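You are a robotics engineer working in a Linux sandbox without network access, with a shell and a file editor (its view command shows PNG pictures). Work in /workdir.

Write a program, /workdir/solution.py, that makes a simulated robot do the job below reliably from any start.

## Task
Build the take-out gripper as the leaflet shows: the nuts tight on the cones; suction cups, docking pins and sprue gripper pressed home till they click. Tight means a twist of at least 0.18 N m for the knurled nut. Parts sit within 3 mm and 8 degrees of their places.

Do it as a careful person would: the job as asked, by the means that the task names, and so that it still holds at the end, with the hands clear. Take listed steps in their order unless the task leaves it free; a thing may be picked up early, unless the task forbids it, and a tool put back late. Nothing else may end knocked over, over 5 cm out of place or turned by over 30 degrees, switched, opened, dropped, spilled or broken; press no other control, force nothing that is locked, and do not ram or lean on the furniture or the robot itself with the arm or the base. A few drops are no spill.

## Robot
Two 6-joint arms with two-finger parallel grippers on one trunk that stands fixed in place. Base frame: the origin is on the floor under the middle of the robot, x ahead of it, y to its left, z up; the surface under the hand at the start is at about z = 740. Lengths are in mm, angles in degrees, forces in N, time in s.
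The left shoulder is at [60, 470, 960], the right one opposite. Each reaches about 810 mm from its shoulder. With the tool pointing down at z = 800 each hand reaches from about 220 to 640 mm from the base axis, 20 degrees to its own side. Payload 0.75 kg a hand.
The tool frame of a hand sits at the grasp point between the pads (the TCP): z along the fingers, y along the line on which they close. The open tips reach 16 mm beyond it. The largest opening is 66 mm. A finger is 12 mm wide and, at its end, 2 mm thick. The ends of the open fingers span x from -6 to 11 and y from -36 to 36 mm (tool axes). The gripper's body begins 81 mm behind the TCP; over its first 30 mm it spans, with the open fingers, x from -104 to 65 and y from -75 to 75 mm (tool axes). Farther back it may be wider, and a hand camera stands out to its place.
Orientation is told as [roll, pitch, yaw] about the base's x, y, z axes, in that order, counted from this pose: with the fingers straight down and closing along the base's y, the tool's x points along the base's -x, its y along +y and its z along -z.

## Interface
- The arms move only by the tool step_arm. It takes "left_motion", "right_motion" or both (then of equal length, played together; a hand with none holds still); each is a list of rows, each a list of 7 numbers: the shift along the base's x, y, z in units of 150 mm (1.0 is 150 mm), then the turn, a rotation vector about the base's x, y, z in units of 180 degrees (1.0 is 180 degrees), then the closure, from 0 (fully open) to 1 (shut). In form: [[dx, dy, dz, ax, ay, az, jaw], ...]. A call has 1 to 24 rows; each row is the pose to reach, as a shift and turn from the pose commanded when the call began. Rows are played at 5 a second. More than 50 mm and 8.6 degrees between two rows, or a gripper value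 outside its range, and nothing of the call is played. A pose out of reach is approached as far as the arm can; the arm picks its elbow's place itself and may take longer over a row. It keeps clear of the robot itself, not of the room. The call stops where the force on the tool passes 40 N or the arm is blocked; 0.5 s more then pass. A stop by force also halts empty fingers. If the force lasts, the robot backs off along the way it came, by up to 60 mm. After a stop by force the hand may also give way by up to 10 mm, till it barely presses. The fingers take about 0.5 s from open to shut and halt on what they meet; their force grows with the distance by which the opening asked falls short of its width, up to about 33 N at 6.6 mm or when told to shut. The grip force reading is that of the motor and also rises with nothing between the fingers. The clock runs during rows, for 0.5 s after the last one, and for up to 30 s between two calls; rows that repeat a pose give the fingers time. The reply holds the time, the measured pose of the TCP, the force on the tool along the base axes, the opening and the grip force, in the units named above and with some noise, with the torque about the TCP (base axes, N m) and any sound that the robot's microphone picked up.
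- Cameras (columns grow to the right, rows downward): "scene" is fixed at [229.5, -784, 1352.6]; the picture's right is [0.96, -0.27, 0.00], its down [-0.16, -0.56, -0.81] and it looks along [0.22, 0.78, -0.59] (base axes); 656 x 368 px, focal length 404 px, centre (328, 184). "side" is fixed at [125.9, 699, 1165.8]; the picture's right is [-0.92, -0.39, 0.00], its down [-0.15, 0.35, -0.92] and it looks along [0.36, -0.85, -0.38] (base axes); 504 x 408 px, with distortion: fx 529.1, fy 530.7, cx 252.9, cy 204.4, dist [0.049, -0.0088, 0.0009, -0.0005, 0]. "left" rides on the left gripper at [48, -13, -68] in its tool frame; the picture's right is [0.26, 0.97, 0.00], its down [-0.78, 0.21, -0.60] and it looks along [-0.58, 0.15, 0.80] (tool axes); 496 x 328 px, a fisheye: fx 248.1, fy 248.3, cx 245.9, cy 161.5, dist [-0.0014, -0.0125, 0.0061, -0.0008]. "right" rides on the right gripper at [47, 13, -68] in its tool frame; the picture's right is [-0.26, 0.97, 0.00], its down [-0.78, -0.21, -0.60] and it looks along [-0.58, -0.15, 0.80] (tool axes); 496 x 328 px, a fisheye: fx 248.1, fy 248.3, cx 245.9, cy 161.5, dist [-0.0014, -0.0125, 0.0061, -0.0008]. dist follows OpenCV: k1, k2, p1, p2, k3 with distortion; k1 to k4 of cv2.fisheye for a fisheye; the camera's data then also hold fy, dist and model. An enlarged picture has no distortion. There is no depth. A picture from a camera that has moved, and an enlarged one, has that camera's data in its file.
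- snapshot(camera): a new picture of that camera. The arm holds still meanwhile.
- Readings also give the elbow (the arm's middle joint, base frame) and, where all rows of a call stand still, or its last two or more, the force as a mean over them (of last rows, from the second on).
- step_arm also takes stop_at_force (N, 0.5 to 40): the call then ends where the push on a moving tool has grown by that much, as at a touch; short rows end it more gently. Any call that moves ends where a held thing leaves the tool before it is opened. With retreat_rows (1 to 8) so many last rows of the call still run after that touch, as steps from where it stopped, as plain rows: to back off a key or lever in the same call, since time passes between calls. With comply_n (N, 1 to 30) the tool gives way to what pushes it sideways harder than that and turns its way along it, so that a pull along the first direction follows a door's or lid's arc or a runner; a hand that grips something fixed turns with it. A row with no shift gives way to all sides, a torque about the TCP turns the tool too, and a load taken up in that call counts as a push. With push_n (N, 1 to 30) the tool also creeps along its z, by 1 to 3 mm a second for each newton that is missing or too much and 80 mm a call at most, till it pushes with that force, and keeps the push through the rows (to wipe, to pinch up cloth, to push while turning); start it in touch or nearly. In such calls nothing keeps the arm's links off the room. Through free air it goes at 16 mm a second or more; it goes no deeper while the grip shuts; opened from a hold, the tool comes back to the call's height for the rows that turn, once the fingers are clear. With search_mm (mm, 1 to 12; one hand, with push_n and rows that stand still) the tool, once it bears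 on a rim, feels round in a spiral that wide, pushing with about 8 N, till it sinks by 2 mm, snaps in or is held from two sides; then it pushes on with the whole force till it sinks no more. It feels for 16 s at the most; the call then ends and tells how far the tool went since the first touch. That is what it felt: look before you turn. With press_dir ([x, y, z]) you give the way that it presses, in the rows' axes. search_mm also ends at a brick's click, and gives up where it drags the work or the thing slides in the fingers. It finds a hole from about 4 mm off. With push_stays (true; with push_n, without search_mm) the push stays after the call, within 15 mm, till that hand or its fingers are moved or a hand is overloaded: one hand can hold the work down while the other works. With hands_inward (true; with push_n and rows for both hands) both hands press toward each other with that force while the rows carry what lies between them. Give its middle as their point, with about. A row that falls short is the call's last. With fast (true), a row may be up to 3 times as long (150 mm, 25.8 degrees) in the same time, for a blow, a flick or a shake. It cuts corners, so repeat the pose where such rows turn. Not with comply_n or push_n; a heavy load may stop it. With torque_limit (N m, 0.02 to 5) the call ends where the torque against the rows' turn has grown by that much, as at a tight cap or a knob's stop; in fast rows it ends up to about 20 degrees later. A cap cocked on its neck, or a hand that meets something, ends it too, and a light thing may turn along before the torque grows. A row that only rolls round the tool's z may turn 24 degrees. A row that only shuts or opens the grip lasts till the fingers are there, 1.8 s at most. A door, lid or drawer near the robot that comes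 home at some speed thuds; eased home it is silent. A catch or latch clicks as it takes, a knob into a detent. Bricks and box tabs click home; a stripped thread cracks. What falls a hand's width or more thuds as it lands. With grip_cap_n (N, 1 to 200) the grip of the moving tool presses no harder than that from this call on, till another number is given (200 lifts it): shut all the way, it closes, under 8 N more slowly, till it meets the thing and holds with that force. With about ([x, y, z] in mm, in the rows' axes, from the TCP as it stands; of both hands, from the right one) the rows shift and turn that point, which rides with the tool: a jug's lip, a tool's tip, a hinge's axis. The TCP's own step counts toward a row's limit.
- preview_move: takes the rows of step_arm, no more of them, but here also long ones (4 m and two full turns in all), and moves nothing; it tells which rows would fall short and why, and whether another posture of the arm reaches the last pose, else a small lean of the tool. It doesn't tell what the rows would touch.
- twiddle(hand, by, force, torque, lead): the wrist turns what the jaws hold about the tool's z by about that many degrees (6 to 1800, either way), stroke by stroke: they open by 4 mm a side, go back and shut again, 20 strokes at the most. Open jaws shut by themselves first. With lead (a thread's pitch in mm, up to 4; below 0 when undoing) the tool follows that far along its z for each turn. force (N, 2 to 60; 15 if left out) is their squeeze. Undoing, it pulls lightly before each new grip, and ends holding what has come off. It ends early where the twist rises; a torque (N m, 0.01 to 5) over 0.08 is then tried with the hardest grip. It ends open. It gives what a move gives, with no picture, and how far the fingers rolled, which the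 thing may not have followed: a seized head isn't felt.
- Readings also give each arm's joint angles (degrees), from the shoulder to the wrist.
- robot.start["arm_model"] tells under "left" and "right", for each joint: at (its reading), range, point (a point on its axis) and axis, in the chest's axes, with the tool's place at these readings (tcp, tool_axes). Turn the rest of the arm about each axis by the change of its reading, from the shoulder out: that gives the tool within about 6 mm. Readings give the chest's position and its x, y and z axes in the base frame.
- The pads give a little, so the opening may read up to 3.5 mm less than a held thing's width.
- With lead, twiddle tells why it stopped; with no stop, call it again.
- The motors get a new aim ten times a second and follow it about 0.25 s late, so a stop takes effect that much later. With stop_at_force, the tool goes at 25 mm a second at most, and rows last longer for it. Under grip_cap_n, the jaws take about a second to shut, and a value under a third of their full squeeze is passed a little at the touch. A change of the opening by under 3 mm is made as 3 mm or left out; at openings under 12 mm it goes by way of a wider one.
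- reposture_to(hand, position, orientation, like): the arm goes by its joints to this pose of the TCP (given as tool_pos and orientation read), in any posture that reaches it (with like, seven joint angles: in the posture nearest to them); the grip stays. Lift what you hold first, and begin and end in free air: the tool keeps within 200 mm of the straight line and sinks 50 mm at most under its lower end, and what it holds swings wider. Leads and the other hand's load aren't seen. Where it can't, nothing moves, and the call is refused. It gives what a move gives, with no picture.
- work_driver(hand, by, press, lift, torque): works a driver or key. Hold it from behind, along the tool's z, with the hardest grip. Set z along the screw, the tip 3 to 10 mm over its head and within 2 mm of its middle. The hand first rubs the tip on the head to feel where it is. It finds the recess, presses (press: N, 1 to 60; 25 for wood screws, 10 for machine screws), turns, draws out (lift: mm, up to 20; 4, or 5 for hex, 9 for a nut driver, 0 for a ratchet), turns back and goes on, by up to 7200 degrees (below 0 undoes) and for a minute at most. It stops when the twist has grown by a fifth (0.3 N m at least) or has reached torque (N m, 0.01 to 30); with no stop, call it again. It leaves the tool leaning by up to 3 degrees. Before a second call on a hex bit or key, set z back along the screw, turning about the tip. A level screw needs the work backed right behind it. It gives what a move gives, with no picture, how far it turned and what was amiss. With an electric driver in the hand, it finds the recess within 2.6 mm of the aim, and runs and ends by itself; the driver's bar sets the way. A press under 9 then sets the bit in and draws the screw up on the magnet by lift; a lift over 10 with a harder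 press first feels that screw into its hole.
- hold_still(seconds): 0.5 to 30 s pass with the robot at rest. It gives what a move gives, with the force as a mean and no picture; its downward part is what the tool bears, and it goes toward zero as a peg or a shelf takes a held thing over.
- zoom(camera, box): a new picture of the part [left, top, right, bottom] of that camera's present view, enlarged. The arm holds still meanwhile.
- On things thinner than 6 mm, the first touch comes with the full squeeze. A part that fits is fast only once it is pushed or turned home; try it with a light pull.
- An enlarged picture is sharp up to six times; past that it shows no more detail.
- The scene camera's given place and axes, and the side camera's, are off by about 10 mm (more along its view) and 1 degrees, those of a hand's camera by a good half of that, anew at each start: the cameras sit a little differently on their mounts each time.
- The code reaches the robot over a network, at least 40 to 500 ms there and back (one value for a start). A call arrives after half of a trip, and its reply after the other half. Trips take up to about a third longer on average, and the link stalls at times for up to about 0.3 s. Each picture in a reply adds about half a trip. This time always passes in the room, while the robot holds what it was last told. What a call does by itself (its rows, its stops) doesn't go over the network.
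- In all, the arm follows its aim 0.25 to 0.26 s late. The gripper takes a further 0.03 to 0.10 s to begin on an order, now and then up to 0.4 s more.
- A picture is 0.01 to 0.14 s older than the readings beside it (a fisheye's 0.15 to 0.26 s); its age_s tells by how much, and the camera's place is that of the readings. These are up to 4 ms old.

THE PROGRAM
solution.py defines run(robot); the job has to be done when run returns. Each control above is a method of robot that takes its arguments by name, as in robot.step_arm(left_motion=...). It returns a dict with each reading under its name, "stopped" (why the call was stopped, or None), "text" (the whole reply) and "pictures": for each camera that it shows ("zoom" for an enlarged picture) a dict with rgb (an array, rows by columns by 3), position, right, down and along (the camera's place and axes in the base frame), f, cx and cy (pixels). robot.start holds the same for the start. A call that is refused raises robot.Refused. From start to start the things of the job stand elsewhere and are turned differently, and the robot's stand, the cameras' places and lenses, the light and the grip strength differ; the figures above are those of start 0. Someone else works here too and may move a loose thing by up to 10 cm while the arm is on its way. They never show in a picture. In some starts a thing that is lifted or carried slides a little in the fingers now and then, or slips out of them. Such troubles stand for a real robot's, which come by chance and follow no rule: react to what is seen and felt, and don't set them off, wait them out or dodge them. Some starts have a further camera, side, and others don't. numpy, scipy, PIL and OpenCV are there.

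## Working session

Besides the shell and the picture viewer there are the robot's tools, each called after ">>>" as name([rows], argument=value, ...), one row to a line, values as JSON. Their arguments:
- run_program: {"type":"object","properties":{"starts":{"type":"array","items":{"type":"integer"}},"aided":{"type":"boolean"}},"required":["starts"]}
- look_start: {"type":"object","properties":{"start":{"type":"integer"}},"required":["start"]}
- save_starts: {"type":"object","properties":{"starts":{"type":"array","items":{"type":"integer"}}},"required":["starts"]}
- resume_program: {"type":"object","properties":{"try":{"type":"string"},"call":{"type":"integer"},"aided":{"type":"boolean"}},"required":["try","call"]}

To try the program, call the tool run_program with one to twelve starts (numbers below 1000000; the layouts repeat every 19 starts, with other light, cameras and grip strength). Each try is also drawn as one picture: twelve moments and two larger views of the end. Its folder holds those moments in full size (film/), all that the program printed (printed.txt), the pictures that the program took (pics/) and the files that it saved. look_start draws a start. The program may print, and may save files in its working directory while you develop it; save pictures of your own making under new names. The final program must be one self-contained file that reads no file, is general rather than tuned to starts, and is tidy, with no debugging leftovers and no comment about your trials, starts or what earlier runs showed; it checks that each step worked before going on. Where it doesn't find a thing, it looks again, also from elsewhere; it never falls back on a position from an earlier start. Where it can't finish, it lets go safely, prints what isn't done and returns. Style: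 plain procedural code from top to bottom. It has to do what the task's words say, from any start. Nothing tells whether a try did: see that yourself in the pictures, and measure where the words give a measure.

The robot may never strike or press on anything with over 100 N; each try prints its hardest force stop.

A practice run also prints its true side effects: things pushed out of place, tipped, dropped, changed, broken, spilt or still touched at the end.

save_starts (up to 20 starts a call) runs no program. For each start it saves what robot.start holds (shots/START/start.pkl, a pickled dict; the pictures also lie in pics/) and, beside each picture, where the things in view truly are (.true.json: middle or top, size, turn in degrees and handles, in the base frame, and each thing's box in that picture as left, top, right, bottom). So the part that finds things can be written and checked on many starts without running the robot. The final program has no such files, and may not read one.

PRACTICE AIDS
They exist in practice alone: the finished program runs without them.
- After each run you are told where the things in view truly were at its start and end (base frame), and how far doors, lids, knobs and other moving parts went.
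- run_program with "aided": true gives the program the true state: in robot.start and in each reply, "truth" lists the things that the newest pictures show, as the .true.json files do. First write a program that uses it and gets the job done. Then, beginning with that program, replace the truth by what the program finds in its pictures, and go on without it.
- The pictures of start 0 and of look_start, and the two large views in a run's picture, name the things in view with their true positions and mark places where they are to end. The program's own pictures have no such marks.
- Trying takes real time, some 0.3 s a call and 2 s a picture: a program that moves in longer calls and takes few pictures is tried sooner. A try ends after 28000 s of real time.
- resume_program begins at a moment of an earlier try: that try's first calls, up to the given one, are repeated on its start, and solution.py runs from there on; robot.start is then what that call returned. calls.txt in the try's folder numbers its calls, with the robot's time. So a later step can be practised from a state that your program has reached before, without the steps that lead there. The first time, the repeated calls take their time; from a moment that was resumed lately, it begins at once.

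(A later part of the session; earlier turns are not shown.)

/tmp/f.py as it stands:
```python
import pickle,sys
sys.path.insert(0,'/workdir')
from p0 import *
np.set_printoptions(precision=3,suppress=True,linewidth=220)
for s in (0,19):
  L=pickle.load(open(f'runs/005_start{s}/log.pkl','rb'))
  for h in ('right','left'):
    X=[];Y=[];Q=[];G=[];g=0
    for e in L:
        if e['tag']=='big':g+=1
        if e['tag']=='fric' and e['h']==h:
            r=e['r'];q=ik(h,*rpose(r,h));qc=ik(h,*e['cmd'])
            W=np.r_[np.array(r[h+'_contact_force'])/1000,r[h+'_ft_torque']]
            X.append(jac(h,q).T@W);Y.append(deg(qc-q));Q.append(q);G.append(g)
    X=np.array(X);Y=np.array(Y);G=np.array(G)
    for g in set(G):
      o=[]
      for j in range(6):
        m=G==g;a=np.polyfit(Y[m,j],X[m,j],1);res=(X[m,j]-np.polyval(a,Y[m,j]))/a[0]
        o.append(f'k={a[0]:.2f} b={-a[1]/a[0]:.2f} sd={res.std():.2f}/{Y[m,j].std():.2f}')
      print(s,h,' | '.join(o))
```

View /workdir/start0/pics/000_scene.png

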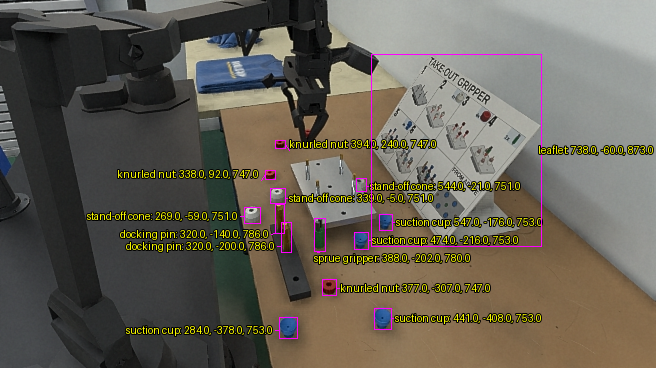

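```bash
cd /workdir && cat src/d.py src/f.py src/dev.py build.py
```

```text
# ---------------------------------------------------------------- planning

# For each kind: the opening that passes over it, the heights at which it is gripped, the height over
# the plate at which its foot meets the stud or the hole, and the height at which it is let go.
OPENING = {"cone": 45.0, "nut": 36.0, "cup": 38.0, "sprue": 34.0, "pin": 28.0}
GRIP_HEIGHTS = {"cone": (0,), "nut": (0,), "cup": (15, 22), "sprue": (33, 50), "pin": (48, 62)}
ENTRY = {"cone": STUD_HEIGHT, "nut": STUD_HEIGHT, "cup": STUD_HEIGHT, "sprue": 0.0, "pin": 0.0}
HOME = {"cone": 0.0, "nut": 22.0, "cup": 46.0, "sprue": -12.0, "pin": -13.0}
THREAD_START, THREAD_PITCH = 31.0, 1.5
TIGHT_TWIST, LAST_STROKE = 0.18, rad(18)
TILTS = rad([0, 8, -8, 15, -15, 21, -21, 27, -27, 33, -33, 39, -39, 45, -45])
SPINS = np.array([about_z(angle) for angle in rad(np.arange(0, 360, 10))])
HOOK_HEIGHT = {"cone": 19.5, "nut": 11.5, "cup": 22.0}
PADS = FINGERTIP - 5 * UP
ROOMY, TIGHT, BARELY = 12.0, 4.0, 0.0
NEVER = -1000.0


def make_grip(kind, tilt, height, aside=0.0, cost=0.0):
    """How a part sits in the hand: its foot and its axes in the tool frame."""
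    R = attitude(0, tilt)
    height = max(height, 2.5 + abs(5.5 * np.sign(tilt) - aside) * abs(np.sin(tilt)) + 5 * np.cos(tilt))
    pads = FINGERTIP + (aside, 0, -10 if height > 30 else -5)
    end_on = 10 * max(tilt - rad(15), 0) * (height > 30)
    return SimpleNamespace(kind=kind, foot=pads - height * R[2], R=R.T, cost=cost + 4 * abs(tilt) + 0.2 * (tilt < 0) + end_on)


def rolled(grip, angle):
    """The grip with the fingers closing along a sloping line, which a soft part allows."""
    slope = turn(angle * np.cross([0, 1, 0], grip.R[:, 2]))
    return SimpleNamespace(kind=grip.kind, foot=PADS + slope @ (grip.foot - PADS), R=slope @ grip.R,
                           cost=grip.cost + 25 * abs(angle))


def seated(kind, foot, R):
    """The grip that the pads make of a pose: the part midway between them and, unless it is soft, square to them."""
    along = (PADS - foot) @ R[:, 2]
    middle = (foot + along * R[:, 2]) * (1, 0, 1)
    if kind != "cup":
        R = turn(np.cross(R[:, 2], R[:, 2] * (1, 0, 1))) @ R
    return SimpleNamespace(kind=kind, foot=middle - along * R[:, 2], R=R)


def list_grips(kind):
    grips = [make_grip(kind, tilt, height, aside, 2.5 * k + abs(aside))
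             for k, height in enumerate(GRIP_HEIGHTS[kind]) for tilt in TILTS for aside in (0, -2.5, 2.5)]
    angles = rad([0, 9, -9, 16, -16] if kind == "cup" else [0])
    return sorted((rolled(grip, angle) for grip in grips for angle in angles), key=lambda grip: grip.cost)


GRIPS = {kind: list_grips(kind) for kind in GRIP_HEIGHTS}


def tool_pose(grip, foot, R):
    """The pose of the tool that has its part at this foot with these axes."""
    axes = R @ grip.R.T
    return foot - axes @ grip.foot, axes


def list_places():
    points = {"cone": STUDS, "nut": STUDS, "sprue": HOLES[1:2], "cup": STUDS, "pin": HOLES[::2]}
    return [SimpleNamespace(kind=kind, point=point + HOME[kind] * UP, turn=0.0, final=True)
            for kind in points for point in points[kind]]


def open_places(kind):
    return [place for place in W.places if place.kind == kind and not any(part.place is place for part in W.parts)]


def place_pose(place):
    return on_plate(place.point), about_z(W.plate[3] + place.turn)


def stack_under(foot):
    return [part for part in W.parts if norm((part.foot - foot)[:2]) < 8]


def strain(hand, p, R):
    """A little for each awkward thing in a posture."""
    q = np.abs(np.degrees(joints_for(hand, p, R))).T
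    return (0.05 * np.maximum(0, stretch(hand, p, R) - 565) + 0.08 * np.maximum(0, 28 - q[4])
            + 0.002 * q[5] + 0.03 * np.maximum(0, q[5] - 145) + 0.004 * q[3])


def rate_spins(hand, grip, foot, R, rise, least):
    """For each spin of a grip about the part's axis, how well the hand can be there; 0 is best."""
    p, axes = tool_pose(grip, foot, R @ SPINS)
    reach = REACH if least >= TIGHT else UTMOST_REACH
    able = reachable(hand, p + rise * UP, axes, reach) & reachable(hand, p, axes, reach)
    room = np.full(len(SPINS), NEVER)
    if able.any():
        room[able] = clearance(placed(hand_points(OPENING[grip.kind]), p[able], axes[able]), stack_under(foot), FINGER_ENDS)
    return np.where(room >= least, -(ROOMY - np.minimum(room, ROOMY)) ** 2 / ROOMY - strain(hand, p, axes), NEVER)


def rate_taking(hand, grip, part, least):
    return rate_spins(hand, grip, part.foot, part.R, 40.0, least)


def rate_putting(hand, grip, place, least):
    rise = ENTRY[place.kind] - place.point[2] + 8 if place.point[2] > -20 else 20.0
    return rate_spins(hand, grip, *place_pose(place), rise, least)


def plan_transfer(part, place, least, memo):
    """The best way to carry a part to a place, or just to take it up, in one grip; None if there is none."""
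    def rated(rate, hand, grip, thing):
        key = hand, id(grip), id(thing), least
        if key not in memo:
            memo[key] = thing, rate(hand, grip, thing, least)
        return memo[key][1]

    best = None
    for grip in GRIPS[part.kind]:
        if best and best.score > -grip.cost - 0.5:
            break
        for hand in HANDS:
            taking = rated(rate_taking, hand, grip, part)
            if taking.max() == NEVER:
                continue
            putting = rated(rate_putting, hand, grip, place) if place else np.zeros(len(SPINS))
            if part.kind == "sprue":
                putting = np.maximum(putting, np.roll(putting, len(SPINS) // 2))
            else:
                putting = putting.max()
            scores = taking + putting - grip.cost
            if scores.max() > (best.score if best else NEVER / 2):
                p, R = tool_pose(grip, part.foot, part.R @ SPINS[scores.argmax()])
                best = SimpleNamespace(score=scores.max(), part=part, place=place, hand=hand, p=p, R=R, shift=None)
    return best


def moved(part, foot, R):
    return SimpleNamespace(**dict(vars(part), foot=foot, R=R))


def resting_places(part):
    """Free places at which a part can be set down on its way, those in easy reach of both arms first."""
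    if part.kind in ("sprue", "pin"):
        spots = [SimpleNamespace(kind=part.kind, point=hole - 6 * UP, turn=angle, final=False) for hole in HOLES
                 for angle in rad([0, 45, 90, 135] if part.kind == "sprue" else [0])]
        spots = [spot for spot in spots if all(other is part for other in stack_under(place_pose(spot)[0]))]
    else:
        spots = [SimpleNamespace(kind=part.kind, point=np.array([x, y, TABLE_Z - PLATE_Z]), turn=0.0, final=False)
                 for x in np.arange(-150, 60, 20.0) for y in np.arange(-300, 301, 20.0)]
        shapes = np.array([part_points(part.kind, *place_pose(spot)) for spot in spots])
        room = clearance(shapes, [part], shapes.shape[1])
        spots = [spot for spot, gap in zip(spots, room) if gap > 24 and place_pose(spot)[0][0] > 260]
    return sorted(spots, key=lambda spot: max(norm(place_pose(spot)[0] - shoulder) for shoulder in SHOULDER.values()))


def plan_relay(part, place, least, memo):
    """A move to a resting place from which the part can go on to its own place."""
    plans, others = [], [other for other in W.parts if other is not part]
    for spot in resting_places(part)[:24]:
        first = plan_transfer(part, spot, least, memo)
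        if first:
            parts, W.parts = W.parts, others
            second = plan_transfer(moved(part, *place_pose(spot)), place, TIGHT, memo)
            W.parts = parts
            if second:
                first.score += second.score
                plans.append(first)
        if len(plans) >= 4 and part.kind != "sprue":
            break
    return max(plans, key=lambda plan: plan.score, default=None)


def hook_attitudes():
    """Tool axes at which one corner of the shut fingers is lowest, and that corner."""
    R = np.array([attitude(heading, lean) @ about_z(spin) for heading in rad(np.arange(0, 360, 10))
                  for lean in rad(np.arange(20, 61, 4)) for spin in rad(np.arange(0, 360, 10))])
    R = R[(np.abs(R[:, 2, 0]) > 0.25) & (np.abs(R[:, 2, 1]) < 0.65)]
    return R, FINGERTIP - np.column_stack([5.5 * np.sign(R[:, 2, 0]), 2 * np.clip(R[:, 2, 1] / 0.4, -1, 1), 0 * R[:, 2, 2]])


def plan_slide(part):
    """How to draw a part out of a tight corner with a corner of the shut fingers in its bore."""
    R, corner = hook_attitudes()
    p = part.foot + HOOK_HEIGHT[part.kind] * UP - np.einsum("nij,nj->ni", R, corner)
    fingers, hooks = hand_points(0), []
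    for hand in HANDS:
        able = np.flatnonzero(reachable(hand, p + 12 * UP, R, UTMOST_REACH) & reachable(hand, p, R, UTMOST_REACH))
        able = able[plate_distance(placed(fingers[:2 * len(FINGER):7], p[able], R[able])).min(-1) > -4]
        for some in np.array_split(able, len(able) // 300 + 1) if len(able) else ():
            room = clearance(placed(fingers, p[some], R[some]), [part], FINGER_ENDS)
            scores = np.minimum(room, ROOMY) - 3 * np.abs(R[some, 2, 1]) - strain(hand, p[some], R[some]) / 2
            hooks += [(score, hand, k) for score, k in zip(scores, some)]
    hooks = sorted(hooks, reverse=True)[:60]
    shape, best = part_points(part.kind, part.foot, LEVEL), None
    parts, W.parts = W.parts, [other for other in W.parts if other is not part]
    for direction in rad(np.arange(0, 360, 15)):
        for length in (30, 45, 60, 80, 100, 125):
            shift = length * about_z(direction)[:, 0]
            way = np.outer(np.linspace(0, 1, length // 10 + 1), shift)
            room = clearance(shape + way[:, None], (), len(shape))
            able = [(score, hand, k) for score, hand, k in hooks if reachable(hand, p[k] + shift + 12 * UP, R[k], UTMOST_REACH)]
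            near_edge = part.foot[0] + shift[0] < min(part.foot[0], W.plate[0] - 170) - 1
            if room.min() < min(room[0], 8) - 1 or near_edge or not able:
                break
            taking = plan_transfer(moved(part, part.foot + shift, LEVEL), None, 8.0, {})
            if taking:
                for score, hand, k in able[:12]:
                    room = clearance(placed(fingers, p[k] + way, R[k]), (), FINGER_ENDS)
                    score += min(room.min(), ROOMY) - min(room[0], ROOMY) - 0.015 * length + taking.score / 5
                    if best is None or score > best.score:
                        best = SimpleNamespace(score=score, room=room.min(), part=part, hand=hand, p=p[k], R=R[k],
                                               corner=corner[k], shift=shift)
                break
    W.parts = parts
    return best if best and best.room > BARELY - 3 else None


def choose_pair(kind):
    """The part to go on with and its place, such that all parts of the kind get there with the least trouble."""
    parts, places, memo = loose_parts(kind), open_places(kind), {}
    plans = [[plan_transfer(part, place, TIGHT, memo) for place in places] for part in parts]
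    scores = np.array([[plan.score if plan else -25 for plan in row] for row in plans])
    scores -= np.array([[4 * part.setbacks] for part in parts])
    i, j = max(zip(*linear_sum_assignment(scores, maximize=True)), key=lambda pair: scores[pair])
    return parts[i], places[j]


def plan_move(part, place):
    """The next move of a part toward a place: straight there, to a resting place, or a slide."""
    memo = {}
    if plan_transfer(part, None, TIGHT, memo):
        plan = plan_transfer(part, place, TIGHT, memo) or plan_relay(part, place, TIGHT, memo)
        slide = None
    else:
        slide = plan_slide(part) if part.kind in HOOK_HEIGHT else None
        plan = slide if slide and slide.room > TIGHT and part.kind != "cup" else None
    plan = plan or plan_transfer(part, place, 2.0, memo) or plan_relay(part, place, 2.0, memo)
    if part.kind != "cup":
        plan = plan or slide
    plan = plan or plan_transfer(part, place, BARELY, memo) or plan_relay(part, place, BARELY, memo) or slide
    if plan is None:
        raise Trouble(f"no way was found to bring a {part.kind} to its place")
    return plan


def plan_strokes(foot):
    """The hand, the grip and the longest sweep of spins with which a nut can be turned."""
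    plans, count = [], len(SPINS)
    for tilt in TILTS:
        grip = make_grip("nut", tilt, 0, 0.0 if tilt else -1.5)
        for hand in HANDS:
            free = rate_spins(hand, grip, foot, LEVEL, 12.0, 7.0) > -4.5
            q = joints_for(hand, *tool_pose(grip, foot, SPINS))
            joined = free & np.roll(free, 1) & (np.abs(q - np.roll(q, 1, 0)).max(1) < rad(25))
            for first in range(count):
                steps = np.argmin(np.r_[joined[(first - np.arange(30)) % count], False])
                plans.append((steps - 10 * abs(tilt) - 3 * (tilt != 0) - 0.1 * (tilt < 0), steps, hand, grip, first))
    _, steps, hand, grip, first = max((plan for plan in plans if plan[1] >= 2), key=lambda plan: plan[0], default=[0] * 5)
    if not steps:
        raise Trouble("no way was found to turn a nut")
    return hand, grip, first * 2 * np.pi / count, steps * 2 * np.pi / count


# ---------------------------------------------------------------- the job

def holder():
    return next((hand for hand in HANDS if W.arm[hand].held), None)


def advance(kind):
    """Make one move toward having the parts of a kind mounted."""
    if len(loose_parts(kind)) < len(open_places(kind)):
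        search([kind])
    if not loose_parts(kind):
        raise Trouble(f"no loose {kind} was found")
    part, place = choose_pair(kind)
    part.setbacks += 1
    plan = plan_move(part, place)
    for _ in range(3):
        log('plan', kind, part.foot, place.point, plan.hand, 'score %.1f' % plan.score, 'shift', plan.shift, 'z', plan.R[:, 2], plan.shift is None and plan.place.point)  #D
        hand, hover = plan.hand, hover_pose(plan)
        use(hand)
        change_opening(hand, OPENING[kind])
        inspect(hand, part, hover)
        plan = plan_move(part, place)
        if plan.hand == hand and norm(hover_pose(plan)[0] - hover[0]) < 40:
            break
    use(plan.hand)
    if plan.shift is not None:
        slide(plan)
    else:
        take(plan)
        put(plan.hand, plan.place)
        if part.place:
            height_in_place(look(plan.hand), part)
    part.setbacks = max(part.setbacks - 1, 0)


def recover():
    """After trouble: draw back, and set down or write off what was in a hand."""
    for hand in HANDS:
        arm = W.arm[hand]
        if arm.held:
            set_opening(hand, 0)
            if not grips_it(hand, arm.held.kind):
                log('LOST', arm.held.kind, arm.held.foot, arm.gap)  #D
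                forget(arm.held)
                arm.held = None
                set_opening(hand, 45.0)
                look(hand)  #D
        if true_pose(hand)[0][2] < 900:
            rise(hand, 40)
        if arm.held:
            for place in open_places(arm.held.kind) + resting_places(arm.held):
                if rate_putting(hand, arm.grip, place, TIGHT).max() > NEVER:
                    put(hand, place)
                    break


def persist(work, done, patience):
    """Repeat a piece of work till it is done, putting up with so many setbacks."""
    setback = False
    for _ in range(40):
        try:
            if setback:
                recover()
            setback = False
            if done():
                return
            work()
        except Trouble as trouble:
            log('TROUBLE', trouble)  #D
            patience, setback = patience - 1, True
            if patience < 0:
                raise
    raise Trouble("the work made no headway")


def slack_parts(kind):
    return [part for part in W.parts if part.kind == kind and part.place and not part.tight]


def work_on(kind):
    if not slack_parts(kind):
        advance(kind)
    elif kind == "nut":
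        tighten(slack_parts(kind)[0])
    else:
        press_on_top(slack_parts(kind)[0])


def assemble():
    if 'BLOB' not in globals():  #D
        survey()  #D
    checkpoint('survey')  #D
    for kind in ("cone", "nut", "sprue", "cup", "pin"):
        if ONLY and kind not in ONLY: continue  #D
        persist(lambda: work_on(kind), lambda: not open_places(kind) and not slack_parts(kind), 10)
        checkpoint(kind)  #D


def run(robot):
    robot = Spy(robot)  #D
    if 'BLOB' in globals(): restore(robot, BLOB)  #D
    else: begin(robot); keep_cams(robot)  #D
    try:
        assemble()
    except Trouble as trouble:
        print("Not finished:", trouble)
    except Exception: log(format_exc()); print('CRASH', format_exc()[-300:])  #D
    try:
        for hand in HANDS:
            park(hand)
    finally: dump()  #D

# ---- development only
import pickle, time, sys
from traceback import format_exc
np.set_printoptions(precision=1, suppress=True, linewidth=250)
LOG = []
LOGFILE = []
class Spy:
    def __init__(s, robot):
        s.robot, s.start, s.Refused, s.n, s.truth = robot, robot.start, robot.Refused, 0, robot.start.get('truth')
        s.txt = open('texts.txt', 'w'); LOGFILE.append(open('log.txt', 'w'))
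    def __getattr__(s, name):
        def call(**kw):
            r = getattr(s.robot, name)(**kw); s.n += 1
            if r.get('truth') is not None: s.truth = r['truth']
            if name == 'zoom' and kw['camera'] in HANDS:
                pic = dict(r['pictures']['zoom']); pic['rgb'] = cv2.imencode('.jpg', pic['rgb'], [1, 95])[1]
                LOG.append(dict(n=s.n, hand=kw['camera'], picture=pic, truth=r.get('truth'), state=pickle.dumps({k: v for k, v in state().items() if k != 'sightings'})))
            short = {k: (v if 'motion' not in k else (len(v), np.round(v[-1], 3).tolist())) for k, v in kw.items()}
            lines = [l for l in r['text'].split('\n') if not l.startswith(('left_', 'right_', 'chest', 'time_s', 'left joints', 'right joints'))]
            s.txt.write(f"{s.n} t={r.get('time_s')} {name} {short} stopped={r.get('stopped')} gap={r.get('left_finger_gap')},{r.get('right_finger_gap')} | {' / '.join(lines)[:400]}\n"); s.txt.flush()
            heard = [l for l in lines if l.startswith('heard') or 'out of reach' in l]
            if heard or r.get('stopped'): log('   !!', heard, r.get('stopped'))
            return r
        return call
def log(*a):
    if LOGFILE: print(f"{W.robot.n:4d} {W.reply.get('time_s', 0):6.0f}", ' '.join(str(x) for x in a).replace('np.float64', '').replace('np.int64', '').replace('array', '').replace('np.float32', ''), file=LOGFILE[0], flush=True)
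def state(): return {k: v for k, v in vars(W).items() if k not in ('robot', 'reply')}
def checkpoint(name):
    pickle.dump((W.robot.n, state()), open(f'cp_{name}.pkl', 'wb')); log('CHECKPOINT', name)
def restore(robot, blob):
    import base64, zlib
    n, st = pickle.loads(zlib.decompress(base64.b64decode(blob))); vars(W).update(st); W.robot = robot; robot.n = n; W.reply = robot.start
DRIVES = []
def dump(): pickle.dump(LOG, open('log.pkl', 'wb')); pickle.dump(DRIVES, open('drives.pkl', 'wb'))
def say(tag, hand, goal=None):
    p, R = true_pose(hand)
    log('  ', tag, 'err', None if goal is None else p - goal, 'F', np.array(W.reply[hand + '_contact_force']), 'Tz', W.reply[hand + '_ft_torque'][2], 'gap', W.arm[hand].gap)
def truth(part):
    T = [t for t in (W.robot.truth or []) if part.kind in t['name']]
    if not T: return ''
    t = min(T, key=lambda t: norm(np.array(t['centre'][:2]) - part.foot[:2])); return 'TRUE', t['centre'], t['yaw'], t['tilt']
def shot(X, half=60):
    cam = 'side' if 'side' in W.cams else 'scene'; p = W.cams[cam]
    d = np.array(X) + 15 * UP - p['position']; z = d @ p['along']
    u, v = p['cx'] + p['f'] * d @ p['right'] / z, p['cy'] + p['f'] * d @ p['down'] / z; w = half * p['f'] / z
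    H, Wd = p['shape']
    if SHOTS and 0 < u < Wd and 0 < v < H: W.robot.zoom(camera=cam, box=[float(x) for x in (max(0, u - w), max(0, v - w), min(Wd, u + w), min(H, v + w))]); log('   shot', cam)
SHOTS = True
def keep_cams(robot):
    W.cams = {k: dict({a: b for a, b in p.items() if a != 'rgb'}, shape=p['rgb'].shape[:2]) for k, p in robot.start['pictures'].items()}
def drawfit(view, edges, k=1, im=None):
    if im is None: im = cv2.resize(view.rgb[..., ::-1].astype(np.uint8), None, fx=k, fy=k, interpolation=cv2.INTER_CUBIC)
    for uv, i in zip(edges.uv, edges.good): cv2.circle(im, tuple(((uv + .5) * k - .5).round().astype(int)), 1, (0, 255, 0) if i else (255, 0, 255), -1)
    return im
ONLY = ()
import sys,zlib,base64
parts=[a for a in sys.argv[1:] if not a.endswith('.pkl')]
s=''.join(open(f'/workdir/src/{p}.py').read() for p in parts)
for a in sys.argv[1:]:
    if a.endswith('.pkl'): s+='\nBLOB=%r\n'%base64.b64encode(zlib.compress(open(a,'rb').read()))
open('/workdir/solution.py','w').write(s)
```

```bash
cd /workdir && cat src/e.py
```

```text
# ---------------------------------------------------------------- looking about

SIGHT = unit(np.array([0.0, -0.25, 1.0]))       # in the camera's axes, a little above the fingers

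# Viewpoints as swing, tilt, flip, distance; and points of the table, for the left arm, as x, y, swing.
CALIBRATION = [(-15, 0, 0, 380), (0, 5, 0, 230), (50, 15, 0, 190), (-50, 25, 0, 190), (0, 35, 0, 170), (45, 30, 1, 200)]
SURVEY = [(290, 110, 0), (570, 110, 20), (570, 350, 0), (320, 350, 0)]


def side(hand):
    return np.sign(SHOULDER[hand][1])


def viewpoint(hand, target, swing, tilt, flip, distance, lowest=0.0):
    """A free tool pose whose camera looks at the target, or None."""
    arm = W.arm[hand]
    R = attitude(bearing(hand, target) - side(hand) * rad(swing), rad(tilt), flip)
    p = target - distance * (R @ arm.mount_R @ SIGHT) - R @ arm.mount_p
    for rise in range(0, 150, 10):
        there = within_reach(hand, p + rise * UP, R)
        if there[2] > lowest and clearance(placed(hand_points(FULL_OPENING), there, R)) > 22:
            return (there, R) if reachable(hand, there, R) else None
    return None


def in_sight(hand, p, R, points):
    """The share of the points that the hand's camera would see from a pose."""
    arm = W.arm[hand]
    eye = p + R @ arm.mount_p
    rays = points[:, None] + (eye - points)[:, None] * np.linspace(0.01, 1, 40)[None, :, None]
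    hidden = np.min([plate_distance(rays), leaflet_distance(rays) + 5, box_distance(rays, DECK_CENTRE, LEVEL, DECK_HALF) + 10], 0)
    return ((hidden.min(1) > 0) & (unit(points - eye) @ (R @ arm.mount_R @ SIGHT) > np.cos(rad(27)))).mean()


def viewpoints(hand, points, distance):
    """Poses from which the points can be seen, the best first."""
    target, rated = points.mean(0), []
    for swing in (0, 30, -30, 60, -60, 90, -90):
        for tilt, flip in ((0, 0), (15, 0), (30, 0), (15, 1), (30, 1), (42, 1)):
            pose = viewpoint(hand, target, swing, tilt, flip, distance)
            if pose:
                ray = pose[0] + pose[1] @ W.arm[hand].mount_p - target
                rated.append((in_sight(hand, *pose, points) + 0.3 * unit(ray)[2] - norm(ray) / 700 - abs(swing) / 2000, pose))
    return [pose for _, pose in sorted(rated, key=lambda entry: -entry[0])]


def look_from(hand, pose):
    travel(hand, *pose, rest=2)
    return look(hand)


def find_plate(hand):
    """Sight the plate from high up, trying other aims till it is found."""
    guess = W.plate[:3].copy()
    for dx, dy in ((0, 0), (-70, 0), (70, 0), (0, 100), (0, -100), (-70, 100), (-70, -100), (70, 100), (70, -100)):
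        pose = viewpoint(hand, guess + (dx, dy, 0), *CALIBRATION[0], lowest=870)
        if pose and sight_plate(look_from(hand, pose), 70 if W.sightings else 180):
            return
    raise Trouble("the base plate was not found")


def calibrate(hand):
    """Fit an arm's error model to views of the plate, then look over its side of the table."""
    use(hand)
    find_plate(hand)
    W.leaflet = np.array([W.plate[0] + 150, W.plate[1], 0.0])
    pictures, sighted = [], 0
    for settings in CALIBRATION[1:] * 2:
        pose = viewpoint(hand, W.plate[:3], *settings, lowest=870)
        if pose and sighted < len(CALIBRATION) - 1:
            view = look_from(hand, pose)
            sighted += bool(sight_plate(view, 60 if sighted < 3 else 0) or sight_plate(view, 60))
            pictures.append((hand, view.picture))
    if sighted < 3:
        raise Trouble(f"the {hand} camera could not make out the base plate")
    for x, y, swing in SURVEY:
        pose = viewpoint(hand, np.array([x, side(hand) * y, TABLE_Z]), swing, 0, 0, 290, lowest=870)
        if pose:
            pictures.append((hand, look_from(hand, pose).picture))
    return pictures


def survey():
    pictures = calibrate("right") + calibrate("left")
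    find_leaflet(make_view(*entry) for entry in pictures)
    for entry in pictures:
        notice(make_view(*entry))
    search(list(SHAPES))


def search(kinds):
    """Look round the plate and then over the table till no part of these kinds is missing."""
    near = [on_plate(np.array([x, y, TABLE_Z - PLATE_Z])) for x, y in
            ((100, 70), (100, -70), (0, 160), (0, -160), (-105, 70), (-105, -70), (130, 200), (130, -200))]
    far = [np.array([x, y, TABLE_Z]) for y in (250, -250, 430, -430) for x in (270, 450, 630)]
    last = [W.last_seen[kind] for kind in kinds if kind in W.last_seen]
    for target in last + near + far:
        if all(missing(kind) <= 0 for kind in kinds):
            return
        hand = "left" if target[1] > 0 else "right"
        log('search', hand, target, [(k, missing(k)) for k in kinds])  #D
        use(hand)
        for pose in viewpoints(hand, circle(target + 10 * UP, 20.0, 12)[0], 240)[:1]:
            notice(look_from(hand, pose))


def inspect(hand, part, hover):
    """Find a loose part exactly, from where the hand waits over it if it can be seen from there."""
    points = part_points(part.kind, part.foot, part.R)
    poses = [hover] if in_sight(hand, *hover, points) > 0.85 else []
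    for attempt in range(3):
        poses = poses or viewpoints(hand, points, 140)[:8:4]
        if not poses:
            break
        view = look_from(hand, poses.pop(0))
        notice(view)
        if not any(other is part for other in W.parts):
            break
        fit = standing_part(table_view(view, part.kind), part.kind, part.foot, 6)
        log('   inspect', part.kind, part.foot, fit and (fit.foot - part.foot, round(fit.share, 2), round(fit.scale, 1), round(fit.like.seen, 2), round(fit.like.inside, 2), round(fit.like.rim, 2)), truth(part))  #D
        if fit and fit.scale > 1.2:
            part.foot = np.r_[fit.foot[:2], part.foot[2]]
            if part.kind != "sprue":
                return
            angle, plain = jaw_turn(view, part.foot, LEVEL)
            log('   jaws', np.degrees(angle), plain)  #D
            part.R = about_z(angle)
            if plain or attempt == 2:
                return
    forget(part)
    raise Trouble(f"a {part.kind} was not where it had been seen")


# ---------------------------------------------------------------- handling

HELD_GAP = {"cone": 34.2, "nut": 25.9, "cup": 22.0, "sprue": 20.6, "pin": 15.0}
FEELERS = [(0, 0), (0, 0)] + [2.0 * about_z(angle)[:2, 0] for angle in rad([0, 180, 90, 270])]


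def grips_it(hand, kind):
    return abs(W.arm[hand].gap - HELD_GAP[kind]) < (6.5 if kind == "cup" else 3.0)


def hover_pose(plan):
    """Where the hand waits, with its fingertips clear of the part's top."""
    top = plan.part.foot[2] + BULK[plan.part.kind][1]
    return lifted(plan.hand, plan.p, plan.R, max(top + 40 - plan.p[2], 25))


def close_in(hand, p, R, point, start=8.0):
    """Bring a point of the tool down to where a pose has it, the last stretch slowly; tells whether it got there."""
    glide(hand, p + start * UP, R, step=6)
    if norm((tool_point(hand, point) - p - R @ point)[:2]) > 3:
        glide(hand, p + (start + 5) * UP, R)
        glide(hand, p + start * UP, R, step=2)
    return creep(hand, point, p + R @ point)


def come_down(hand, p, R, start):
    """Go straight down to a pose from a height over it."""
    over = p + start * UP if reachable(hand, p + start * UP, R, UTMOST_REACH) else lifted(hand, p, R, start)[0]
    glide(hand, over, R)
    settle(hand, over, R, 1.5, 2)
    arrived = close_in(hand, p, R, FINGERTIP, 12.0)
    say('down', hand, p)  #D
    if not arrived:
        relax(hand)
        if true_pose(hand)[0][2] > p[2] + 3:
            raise Trouble(f"the {hand} fingers met something on their way down")


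def see_in_hand(view, doubt):
    """Measure how the held part sits between the fingers; doubt is by how many mm it is likely to have slid."""
    arm = W.arm[view.hand]
    kind, (p, R) = arm.held.kind, true_pose(view.hand, view.q)
    pinch = np.interp(arm.gap, (21.3, 25.3), (0.85, 1.0)) if kind == "cup" else 1.0
    pads = p + R @ (FINGERTIP - 5 * UP)

    def rate(drop, tilt, slid):
        swing = turn(tilt * R[:, 1])
        foot, axes = pads + swing @ (p + R @ arm.grip.foot - pads) - drop * UP, swing @ R @ arm.grip.R
        spread = [slid, 0.9, slid, rad(0.5), rad((3.0 if kind == "cup" else 1.5) * slid), rad(0.5)]
        fit = fit_part(view, kind, foot, axes, R, spread, 2.5 * slid, pinch)
        return (fit.edges.good.sum() / max(len(fit.edges.good), 30) if fit else 0.0), fit

    score, fit = rate(0, 0, doubt)
    log('   inhand', kind, arm.grip.foot, fit and (R.T @ (fit.foot - p) - arm.grip.foot, np.degrees(turn_vector(R.T @ fit.R @ arm.grip.R.T)), round(score, 2), fit.edges.good.sum()))  #D
    if score < 0.75:
        others = [rate(drop, 0, 3.0) for drop in range(-18, int(BULK[kind][1] / 2) + 1, 6)]
        others += [rate(drop, rad(tilt), 3.0) for drop in (0, -6) for tilt in (-45, -30, -15, 15, 30, 45)]
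        other = max(others, key=lambda entry: entry[0])
        if other[0] > max(score + 0.12, 0.6):
            score, fit = other
            log('   INHAND other', R.T @ (fit.foot - p) - arm.grip.foot, np.degrees(turn_vector(R.T @ fit.R @ arm.grip.R.T)), round(score, 2), truth(arm.held))  #D
    if score < 0.5:
        return False
    angle, plain = jaw_turn(view, fit.foot, fit.R) if kind == "sprue" else (0.0, False)
    if kind == 'sprue': log('   jaws', np.degrees(angle), plain, truth(arm.held))  #D
    arm.grip = SimpleNamespace(kind=kind, foot=R.T @ (fit.foot - p), R=R.T @ fit.R @ about_z(angle * plain))
    arm.held.foot, arm.held.R = fit.foot, R @ arm.grip.R
    return True


def take(plan):
    hand, part, arm = plan.hand, plan.part, W.arm[plan.hand]
    hover = hover_pose(plan)
    change_opening(hand, OPENING[part.kind])
    travel(hand, *hover)
    come_down(hand, plan.p, plan.R, hover[0][2] - plan.p[2] - 16)
    set_opening(hand, 0)
    say('shut', hand, plan.p)  #D
    if not grips_it(hand, part.kind):
        set_opening(hand, OPENING[part.kind])
        raise Trouble(f"the fingers did not shut on the {part.kind}")
    p, R = true_pose(hand)
    arm.held = part
    arm.grip = seated(part.kind, R.T @ (part.foot - p), R.T @ part.R)
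    glide(hand, p + 20 * UP, R, step=7)
    rise(hand, 25)
    see_in_hand(look(hand), 1.5)


def slide(plan):
    """Put a corner of the shut fingers into a part's bore and draw the part over the table."""
    hand, part = plan.hand, plan.part
    change_opening(hand, 0)
    travel(hand, *hover_pose(plan))
    bore = plan.p + plan.R @ plan.corner
    close_in(hand, plan.p + 7 * UP, plan.R, plan.corner, 6.0)
    steer(hand, plan.corner, bore + 3 * UP, 1.0)
    say('over bore', hand, plan.p)  #D
    creep(hand, plan.corner, bore, force=2.5)
    say('in bore', hand, plan.p)  #D
    shot(part.foot)  #D
    drive(hand, [joints_for(hand, plan.p, plan.R)], rest=1, free=False, push=3.0)
    say('pressing', hand, plan.p)  #D
    glide(hand, plan.p + plan.shift, plan.R, step=5, free=False, push=3.0)
    say('slid', hand, plan.p + plan.shift)  #D
    p, R = true_pose(hand)
    part.foot = np.r_[(p + R @ plan.corner)[:2], part.foot[2]]
    shot(part.foot)  #D
    glide(hand, *lifted(hand, p, R, 8), step=3, free=False)
    rise(hand, 25)


def foot_height(hand):
    return W.arm[hand].held.foot[2] - W.plate[2]


def press_home(hand, point, floor, hardest):
    """Push straight down, harder and harder, till there is a click or a point of the tool has sunk to a floor point."""
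    before = tool_point(hand, point)
    for _ in range(0, hardest, 4):
        here = tool_point(hand, point)
        if W.clicked or here[2] < floor[2]:
            break
        nudge(hand, point, np.r_[0.5 * (floor - here)[:2], min(here[2] - before[2], 0.0)], push=4.0)
        before = here
        say(f'push {_ + 4} {tool_point(hand, point)[2] - W.plate[2]:.1f} {(floor - tool_point(hand, point))[:2]}', hand)  #D
    relax(hand)


def lead_in(hand, place, mouth):
    """Lower the held part onto its stud or into its hole, stirring it lightly on the rim; tells whether it has entered."""
    kind, foot = place.kind, W.arm[hand].grip.foot
    depth = min(ENTRY[kind] - place.point[2] + 1, 8 if kind in ("cone", "nut") else 14)
    W.clicked = False
    steer(hand, foot, mouth, 0.7)
    log('   aimed', tool_point(hand, foot) - mouth)  #D
    creep(hand, foot, mouth - 4 * UP, stride=2.0, force=1.5)
    for radius in (1.5, 2.5, 3.5, 4.5, 0):
        log(f'   entering {foot_height(hand):.1f} err', tool_point(hand, foot) - mouth, W.reply[hand + '_contact_force'], radius)  #D
        if foot_height(hand) < ENTRY[kind] - 3.2:
            creep(hand, foot, np.r_[(mouth + tool_point(hand, foot))[:2] / 2, mouth[2] - depth], stride=3.0)
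            log(f'   sunk {foot_height(hand):.1f} err', tool_point(hand, foot) - mouth, W.reply[hand + '_contact_force'])  #D
            return W.clicked or foot_height(hand) < ENTRY[kind] - 4.5
        if radius:
            stir(hand, foot, mouth, radius, 1.0)
    return False


def lead_home(hand, place, pose_at):
    """Take a part that has entered all the way down; tells whether it can be let go there."""
    kind, foot = place.kind, W.arm[hand].grip.foot
    if kind in ("cone", "nut"):
        end = THREAD_START if kind == "nut" else HOME[kind]
        glide(hand, *pose_at(end + 8), step=5, free=False)
        glide(hand, *pose_at(end - 1), step=3, free=False, rest=1)
        if foot_height(hand) > end + 1.5:
            nudge(hand, foot, 0 * UP, push=5.0)
        relax(hand)
        say(f'lowered {foot_height(hand):.1f}', hand, pose_at(end)[0])  #D
        return foot_height(hand) < end + 4
    p, R = pose_at(HOME[kind] - 3)
    press_home(hand, foot, p + R @ foot, 20 * place.final)
    return W.clicked or not place.final or (kind != "sprue" and foot_height(hand) < HOME[kind] + 5)


def press_on_top(part):
    """Push a part that sits in its place home with the shut fingertips."""
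    hand, R = part.left_by
    top = place_pose(part.place)[0] + BULK[part.kind][1] * UP
    edge = FINGERTIP - (5.5 * np.clip(R[2, 0] / 0.2, -1, 1), 0, 0)
    p, W.clicked = top - R @ edge, False
    use(hand)
    change_opening(hand, 0)
    travel(hand, *lifted(hand, p, R, 30))
    close_in(hand, p + 12 * UP, R, edge, 5.0)
    steer(hand, edge, top + 5 * UP, 1.0)
    creep(hand, edge, top - 10 * UP)
    press_home(hand, edge, top - 12 * UP, 24)
    rise(hand, 30)
    part.setbacks += 1
    height = None if W.clicked else height_in_place(look(hand), part)
    part.tight = W.clicked or (part.setbacks > 2 and height is not None and height < HOME[part.kind] + 1)
    if not part.tight:
        raise Trouble(f"a {part.kind} would not click home")


def let_go(hand, place):
    arm = W.arm[hand]
    part, arm.held = arm.held, None
    if place.point[2] > -20:
        part.foot, part.R = place_pose(place)
        part.foot[2] += THREAD_START - HOME["nut"] if part.kind == "nut" else 0
    else:
        part.foot, part.R = np.r_[part.foot[:2], TABLE_Z], LEVEL
    set_opening(hand, OPENING[part.kind])
    p, R = true_pose(hand)
    if place.final:
        part.place, part.left_by, part.setbacks = place, (hand, R), 0
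        part.tight = part.kind == "cone" or (part.kind != "nut" and W.clicked)
    glide(hand, p + 12 * UP, R, step=6)
    rise(hand, max(part.foot[2] + BULK[part.kind][1], W.plate[2] + STUD_HEIGHT if place.final else 0) + 20 - p[2])


def set_down(hand, place, pose_at):
    """Stand the held part on the table."""
    foot = W.arm[hand].grip.foot
    close_in(hand, *pose_at(place.point[2] + 3), foot)
    creep(hand, foot, np.r_[tool_point(hand, foot)[:2], TABLE_Z - 2], stride=1.5, force=2.5)
    say('set down', hand, pose_at(place.point[2])[0])  #D
    relax(hand)
    let_go(hand, place)


def put(hand, place):
    """Carry the held part to a place and leave it there."""
    arm = W.arm[hand]
    entry = ENTRY[place.kind] if place.point[2] > -20 else place.point[2] + 12
    spin, offset, feelers = None, np.zeros(3), list(FEELERS)

    def pose_at(height):
        foot, R = place_pose(place)
        return tool_pose(arm.grip, foot + offset + (height - place.point[2]) * UP, R @ SPINS[spin])

    def choose_spin():
        scores = rate_putting(hand, arm.grip, place, BARELY)
        if place.kind == "sprue":
            scores[np.arange(len(SPINS)) % (len(SPINS) // 2) > 0] = NEVER
        if scores.max() == NEVER:
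            raise Trouble(f"the {place.kind} can't be brought to its place as it is held")
        return spin if spin is not None and scores[spin] > scores.max() - 3 else scores.argmax()

    for attempt in range(len(FEELERS) + 3):
        spin = choose_spin()
        hover = lifted(hand, *pose_at(entry), 24)
        view = look_from(hand, hover)
        if not grips_it(hand, place.kind):
            raise Trouble(f"the {place.kind} has left the fingers")
        seen = sight_plate(view) if place.point[2] > -20 else None
        sure = see_in_hand(view, 1.0 if attempt == 0 else 2.0)
        if spin != choose_spin() or norm(lifted(hand, *pose_at(entry), 24)[0] - hover[0]) > 10:
            continue
        if place.point[2] < -20:
            return set_down(hand, place, pose_at)
        if not sure and attempt == 0:
            continue
        offset = np.r_[feelers.pop(0), 0.0]
        offset += 0.7 * seeming_shift(view, seen, place.point + (entry - place.point[2]) * UP) if seen else 0
        close_in(hand, *pose_at(entry + 4), arm.grip.foot)
        p, R = pose_at(entry)
        if lead_in(hand, place, p + R @ arm.grip.foot) and lead_home(hand, place, pose_at):
            return let_go(hand, place)
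        shot(arm.held.foot)  #D
        relax(hand)
        glide(hand, *pose_at(entry + 8), step=4, free=False)
        if not feelers:
            break
    raise Trouble(f"the {place.kind} would not go into its place")


def seeming_shift(view, seen, point):
    """How far from where the model has it a point of the plate appeared in a picture."""
    return view.p + view.R @ seen.R.T @ (point - seen.p) - on_plate(point)


def height_in_place(view, part):
    """The height of a mounted part's foot over the plate, or None where it can't be made out."""
    fit = fit_part(view, part.kind, part.foot, part.R, LEVEL, [0.5, 0.5, 4.0, FIXED, FIXED, FIXED], 5)
    like = fit and likeness(view, part.kind, fit.foot, fit.R)
    log('   in place', part.kind, fit and (fit.foot - on_plate(part.place.point), round(fit.edges.good.mean(), 2), fit.edges.good.sum(), round(like.inside, 2)), truth(part))  #D
    if fit is None or fit.edges.good.sum() < 12 or fit.edges.good.mean() < 0.3 or like.inside < 0.3:
        return None
    return fit.foot[2] - W.plate[2]


def tighten(nut):
    """Run a nut down its stud, stroke by stroke, till it sits on its cone and the fingers slip round it."""
    hand, grip, first, sweep = plan_strokes(place_pose(nut.place)[0])
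    upright = abs(grip.R[0, 2]) < 0.01
    log('tighten', hand, np.degrees([np.arcsin(grip.R[0, 2]), first, sweep]))  #D

    def pose_at(spin, rise=0.0):
        return tool_pose(grip, nut.foot + rise * UP, about_z(spin))

    def swing(end, sink=0.0, **options):
        axes = true_pose(hand)[1] @ grip.R
        start = first - sweep / 2 + wrap(np.arctan2(axes[1, 0], axes[0, 0]) - first + sweep / 2)
        count = int(abs(end - start) / rad(21 if options.get("fast") else 7.3)) + 1
        way = zip(np.linspace(start, end, count + 1)[1:], np.linspace(0, -sink, count + 1)[1:])
        drive(hand, [joints_for(hand, *pose_at(*step)) for step in way], **options)

    def stroke(start, angle, **options):
        """Grip, turn and let go; gives the torque that was read at the end, or None if the turn was stopped."""
        swing(start, fast=upright)
        settle(hand, *pose_at(start), 1.3, 3)
        set_opening(hand, 0)
        if not grips_it(hand, "nut"):
            raise Trouble("the fingers did not shut on the nut")
        sink = min(THREAD_PITCH * angle / (2 * np.pi), nut.foot[2] - W.plate[2] - HOME["nut"])
        try:
            swing(start - angle, sink, free=False, push=2.0, **options)
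            torque = W.reply[hand + "_ft_torque"][2]
            nut.foot[2] -= sink
        except Trouble:
            torque = None
        say('stroke %d' % np.degrees(angle), hand, pose_at(start - angle)[0]); log('      grip', W.reply[hand + '_grip_force'], np.degrees(W.arm[hand].q[5]))  #D
        set_opening(hand, OPENING["nut"] + 4)
        return torque

    use(hand)
    change_opening(hand, OPENING["nut"] + 4)
    nut.foot[:2] = place_pose(nut.place)[0][:2]
    stud_top = W.plate[2] + STUD_HEIGHT
    sight_plate(look_from(hand, lifted(hand, *pose_at(first), stud_top + 18 - nut.foot[2])))
    come_down(hand, *pose_at(first), stud_top + 6 - nut.foot[2])
    idle, turned, seated_stalls = [], 0.0, 0
    while turned < rad(4000):
        for _ in range(int(np.ceil(rad(235) / sweep))):
            torque = stroke(first, sweep, torque_limit=0.14, fast=upright)
            turned += sweep
            if torque is None or (idle and torque > np.median(idle) + 0.14):
                torque = None
                break
            idle.append(torque)
        height = height_in_place(look(hand), nut)
        if height is not None:
            nut.foot[2] = W.plate[2] + max(height, HOME["nut"])
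        if torque is None:
            torques = [stroke(first - min(phase, sweep - LAST_STROKE), LAST_STROKE, rest=1) for phase in rad([0, 12, 24])]
            twists = [torque - np.median(idle or [0.08]) for torque in torques if torque is not None]
            log('   twists', np.round(twists, 2).tolist(), np.median(idle or [0.08]))  #D
            height = height_in_place(look(hand), nut)
            seated_stalls += height is None or height < HOME["nut"] + 2
            if seated_stalls >= (1 if max(twists, default=0) > TIGHT_TWIST + 0.04 else 3):
                nut.foot[2], nut.tight = W.plate[2] + HOME["nut"], True
                return rise(hand, stud_top + 18 - nut.foot[2])
    raise Trouble("a nut would not run down its stud")
```

```bash
cd /workdir && ls runs | tr '\n' ' '; echo; grep -l -i -E "leaves|left the|slip|thud" runs/*/texts.txt | while read f; do echo $f; grep -o -i -h -E "^[0-9]+ t=[0-9.]+|stopped=[^|]*(leav|left the|slip)[^|]*|heard[^/]*thud[^/]*" $f | grep -B1 -i -E "leav|left the|slip|thud" | head -8 | cut -c1-200; done; cat summ.py; cat ins.py
```

```text
002_start0 003_start0 004_start0 004_start19 004_start38 005_start0 005_start19 006_start10 007_start10 008_start10 009_start10 010_start19 010_start20 010_start21 010_start22 010_start23 010_start24 010_start25 010_start26 010_start27 010_start28 010_start29 010_start30 011_start0 011_start1 011_start13 011_start6 012_start0 012_start1 012_start10 012_start11 012_start13 012_start16 012_start17 012_start2 012_start5 012_start6 012_start7 012_start9 013_start0 013_start12 013_start14 013_start15 013_start16 013_start18 013_start2 013_start3 013_start4 013_start5 013_start7 013_start8 014_start39 014_start41 014_start42 014_start44 014_start46 014_start47 015_start39 015_start41 015_start42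 015_start44 015_start46 015_start47 016_start39 016_start44 017_start58 017_start59 017_start60 017_start62 017_start63 017_start64 017_start69 017_start72 
runs/012_start0/texts.txt
319 t=612.1
stopped=stopped in row 12 (right hand): the held thing left the tool; the commanded pose is now the measured one 
--
342 t=658.1
stopped=stopped in row 11 (right hand): the held thing left the tool; the commanded pose is now the measured one 
--
354 t=682.3
stopped=stopped in row 9 (right hand): the held thing left the tool; the commanded pose is now the measured one 
runs/012_start1/texts.txt
284 t=437.4
stopped=stopped in row 14 (left hand): the held thing left the tool; the commanded pose is now the measured one 
--
294 t=458.7
stopped=stopped in row 15 (left hand): the held thing left the tool; the commanded pose is now the measured one 
--
349 t=543.1
stopped=stopped in row 11 (left hand): the held thing left the tool; the commanded pose is now the measured one 
runs/012_start10/texts.txt
319 t=680.1
stopped=stopped in row 15 (right hand): the held thing left the tool; the commanded pose is now the measured one 
--
387 t=809.6
stopped=stopped in row 11 (right hand): the held thing left the tool; the commanded pose is now the measured one 
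runs/012_start11/texts.txt
377 t=566.6
stopped=stopped in row 13 (right hand): the held thing left the tool; the commanded pose is now the measured one 
--
390 t=588.5
stopped=stopped in row 8 (right hand): the held thing left the tool; the commanded pose is now the measured one 
--
414 t=624.2
stopped=stopped in row 8 (right hand): the held thing left the tool; the commanded pose is now the measured one 
runs/012_start13/texts.txt
305 t=481.1
stopped=stopped in row 7 (right hand): the held thing left the tool; the commanded pose is now the measured one 
--
316 t=498.0
stopped=stopped in row 7 (right hand): the held thing left the tool; the commanded pose is now the measured one 
--
327 t=516.6
stopped=stopped in row 15 (right hand): the held thing left the tool; the commanded pose is now the measured one 
runs/012_start16/texts.txt
597 t=1073.6
stopped=stopped in row 13 (left hand): the held thing left the tool; the commanded pose is now the measured one 
--
620 t=1114.1
stopped=stopped in row 14 (left hand): the held thing left the tool; the commanded pose is now the measured one 
--
643 t=1153.0
stopped=stopped in row 9 (left hand): the held thing left the tool; the commanded pose is now the measured one 
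runs/012_start17/texts.txt
340 t=578.1
stopped=stopped in row 14 (right hand): the held thing left the tool; the commanded pose is now the measured one 
--
364 t=620.5
stopped=stopped in row 6 (right hand): the held thing left the tool; the commanded pose is now the measured one 
--
376 t=640.6
stopped=stopped in row 6 (right hand): the held thing left the tool; the commanded pose is now the measured one 
runs/012_start2/texts.txt
293 t=425.1
stopped=stopped in row 13 (left hand): the held thing left the tool; the commanded pose is now the measured one 
--
305 t=446.5
stopped=stopped in row 10 (left hand): the held thing left the tool; the commanded pose is now the measured one 
--
316 t=464.7
stopped=stopped in row 8 (left hand): the held thing left the tool; the commanded pose is now the measured one 
runs/012_start5/texts.txt
427 t=888.8
stopped=stopped in row 13 (left hand): the held thing left the tool; the commanded pose is now the measured one 
--
440 t=914.7
stopped=stopped in row 6 (left hand): the held thing left the tool; the commanded pose is now the measured one 
--
453 t=937.9
stopped=stopped in row 3 (left hand): the held thing left the tool; the commanded pose is now the measured one 
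runs/012_start6/texts.txt
301 t=531.7
stopped=stopped in row 14 (right hand): the held thing left the tool; the commanded pose is now the measured one 
--
314 t=556.2
stopped=stopped in row 8 (right hand): the held thing left the tool; the commanded pose is now the measured one 
--
325 t=576.1
stopped=stopped in row 9 (right hand): the held thing left the tool; the commanded pose is now the measured one 
runs/012_start7/texts.txt
473 t=871.7
stopped=stopped in row 15 (left hand): the held thing left the tool; the commanded pose is now the measured one 
--
485 t=893.2
stopped=stopped in row 6 (left hand): the held thing left the tool; the commanded pose is now the measured one 
--
497 t=912.7
stopped=stopped in row 12 (left hand): the held thing left the tool; the commanded pose is now the measured one 
runs/012_start9/texts.txt
610 t=1063.8
stopped=stopped in row 12 (right hand): the held thing left the tool; the commanded pose is now the measured one 
--
621 t=1082.8
stopped=stopped in row 8 (right hand): the held thing left the tool; the commanded pose is now the measured one 
--
641 t=1110.2
stopped=stopped in row 5 (right hand): the held thing left the tool; the commanded pose is now the measured one 
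runs/013_start15/texts.txt
1318 t=2127.6
heard: thud, thud, thud, thud
runs/017_start60/texts.txt
952 t=1627.7
stopped=stopped in row 6 (right hand): the held thing left the tool; the commanded pose is now the measured one gap=36.4,0.0 
heard: thud, thud 
953 t=1628.9
heard: thud, thud, thud
import re,glob,sys
import numpy as np
np.set_printoptions(precision=1,suppress=True)
for d in sorted(glob.glob(f'runs/{sys.argv[1]}*'),key=lambda d:int(d.split('start')[1])):
    T=open(d+'/log.txt').read().split('\n')
    cps=[l.split()[3][:3]+':'+l.split()[1] for l in T if 'CHECKPOINT' in l]
    print(d[5:],' '.join(cps),'| plans',sum(' plan ' in l for l in T),'aimed',sum('aimed' in l for l in T),'search',sum(' search ' in l for l in T),'slides',sum('over bore' in l for l in T),'set',sum('set down' in l for l in T),'noplate',sum('no plate' in l for l in T))
    skip=sys.argv[2] if len(sys.argv)>2 else 'zzzz'
    for l in T:
        if re.search('TROUBLE|LOST|TRAVEL|!!|Error',l) and not re.search(skip,l): print('    ',re.sub(r'\s+',' ',l)[:150])
import re,glob,sys
for d in sorted(glob.glob(f'runs/{sys.argv[1]}*'),key=lambda d:int(d.split('start')[1])):
    out=''
    for l in open(d+'/log.txt'):
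        m=re.search(r' plan (\w+)',l)
        if m: kind=m.group(1); on=len(sys.argv)<3 or kind in sys.argv[2]
        if 'kind' not in dir() or not on: continue
        if 'shut err' in l: out+=' | '+kind
        m=re.search(r'entering (\S+) err \[(.*?)\]',l)
        if m:
            e=[float(x) for x in m.group(2).split()]; out+=' e%.0f(%.1f)'%(float(m.group(1)),(e[0]**2+e[1]**2)**.5)
        m=re.search(r'nudge (\S+) err',l)
        if m: out+=' n%.0f'%float(m.group(1))
        m=re.search(r'push (\d+) (\S+) err',l)
        if m: out+=' %.0f'%float(m.group(2))
        if 'snap' in l: out+='*'
        if 'set down' in l: out+=' SET'
        if 'INHAND' in l: out+=' IH'
    print(d[5:],out)
```

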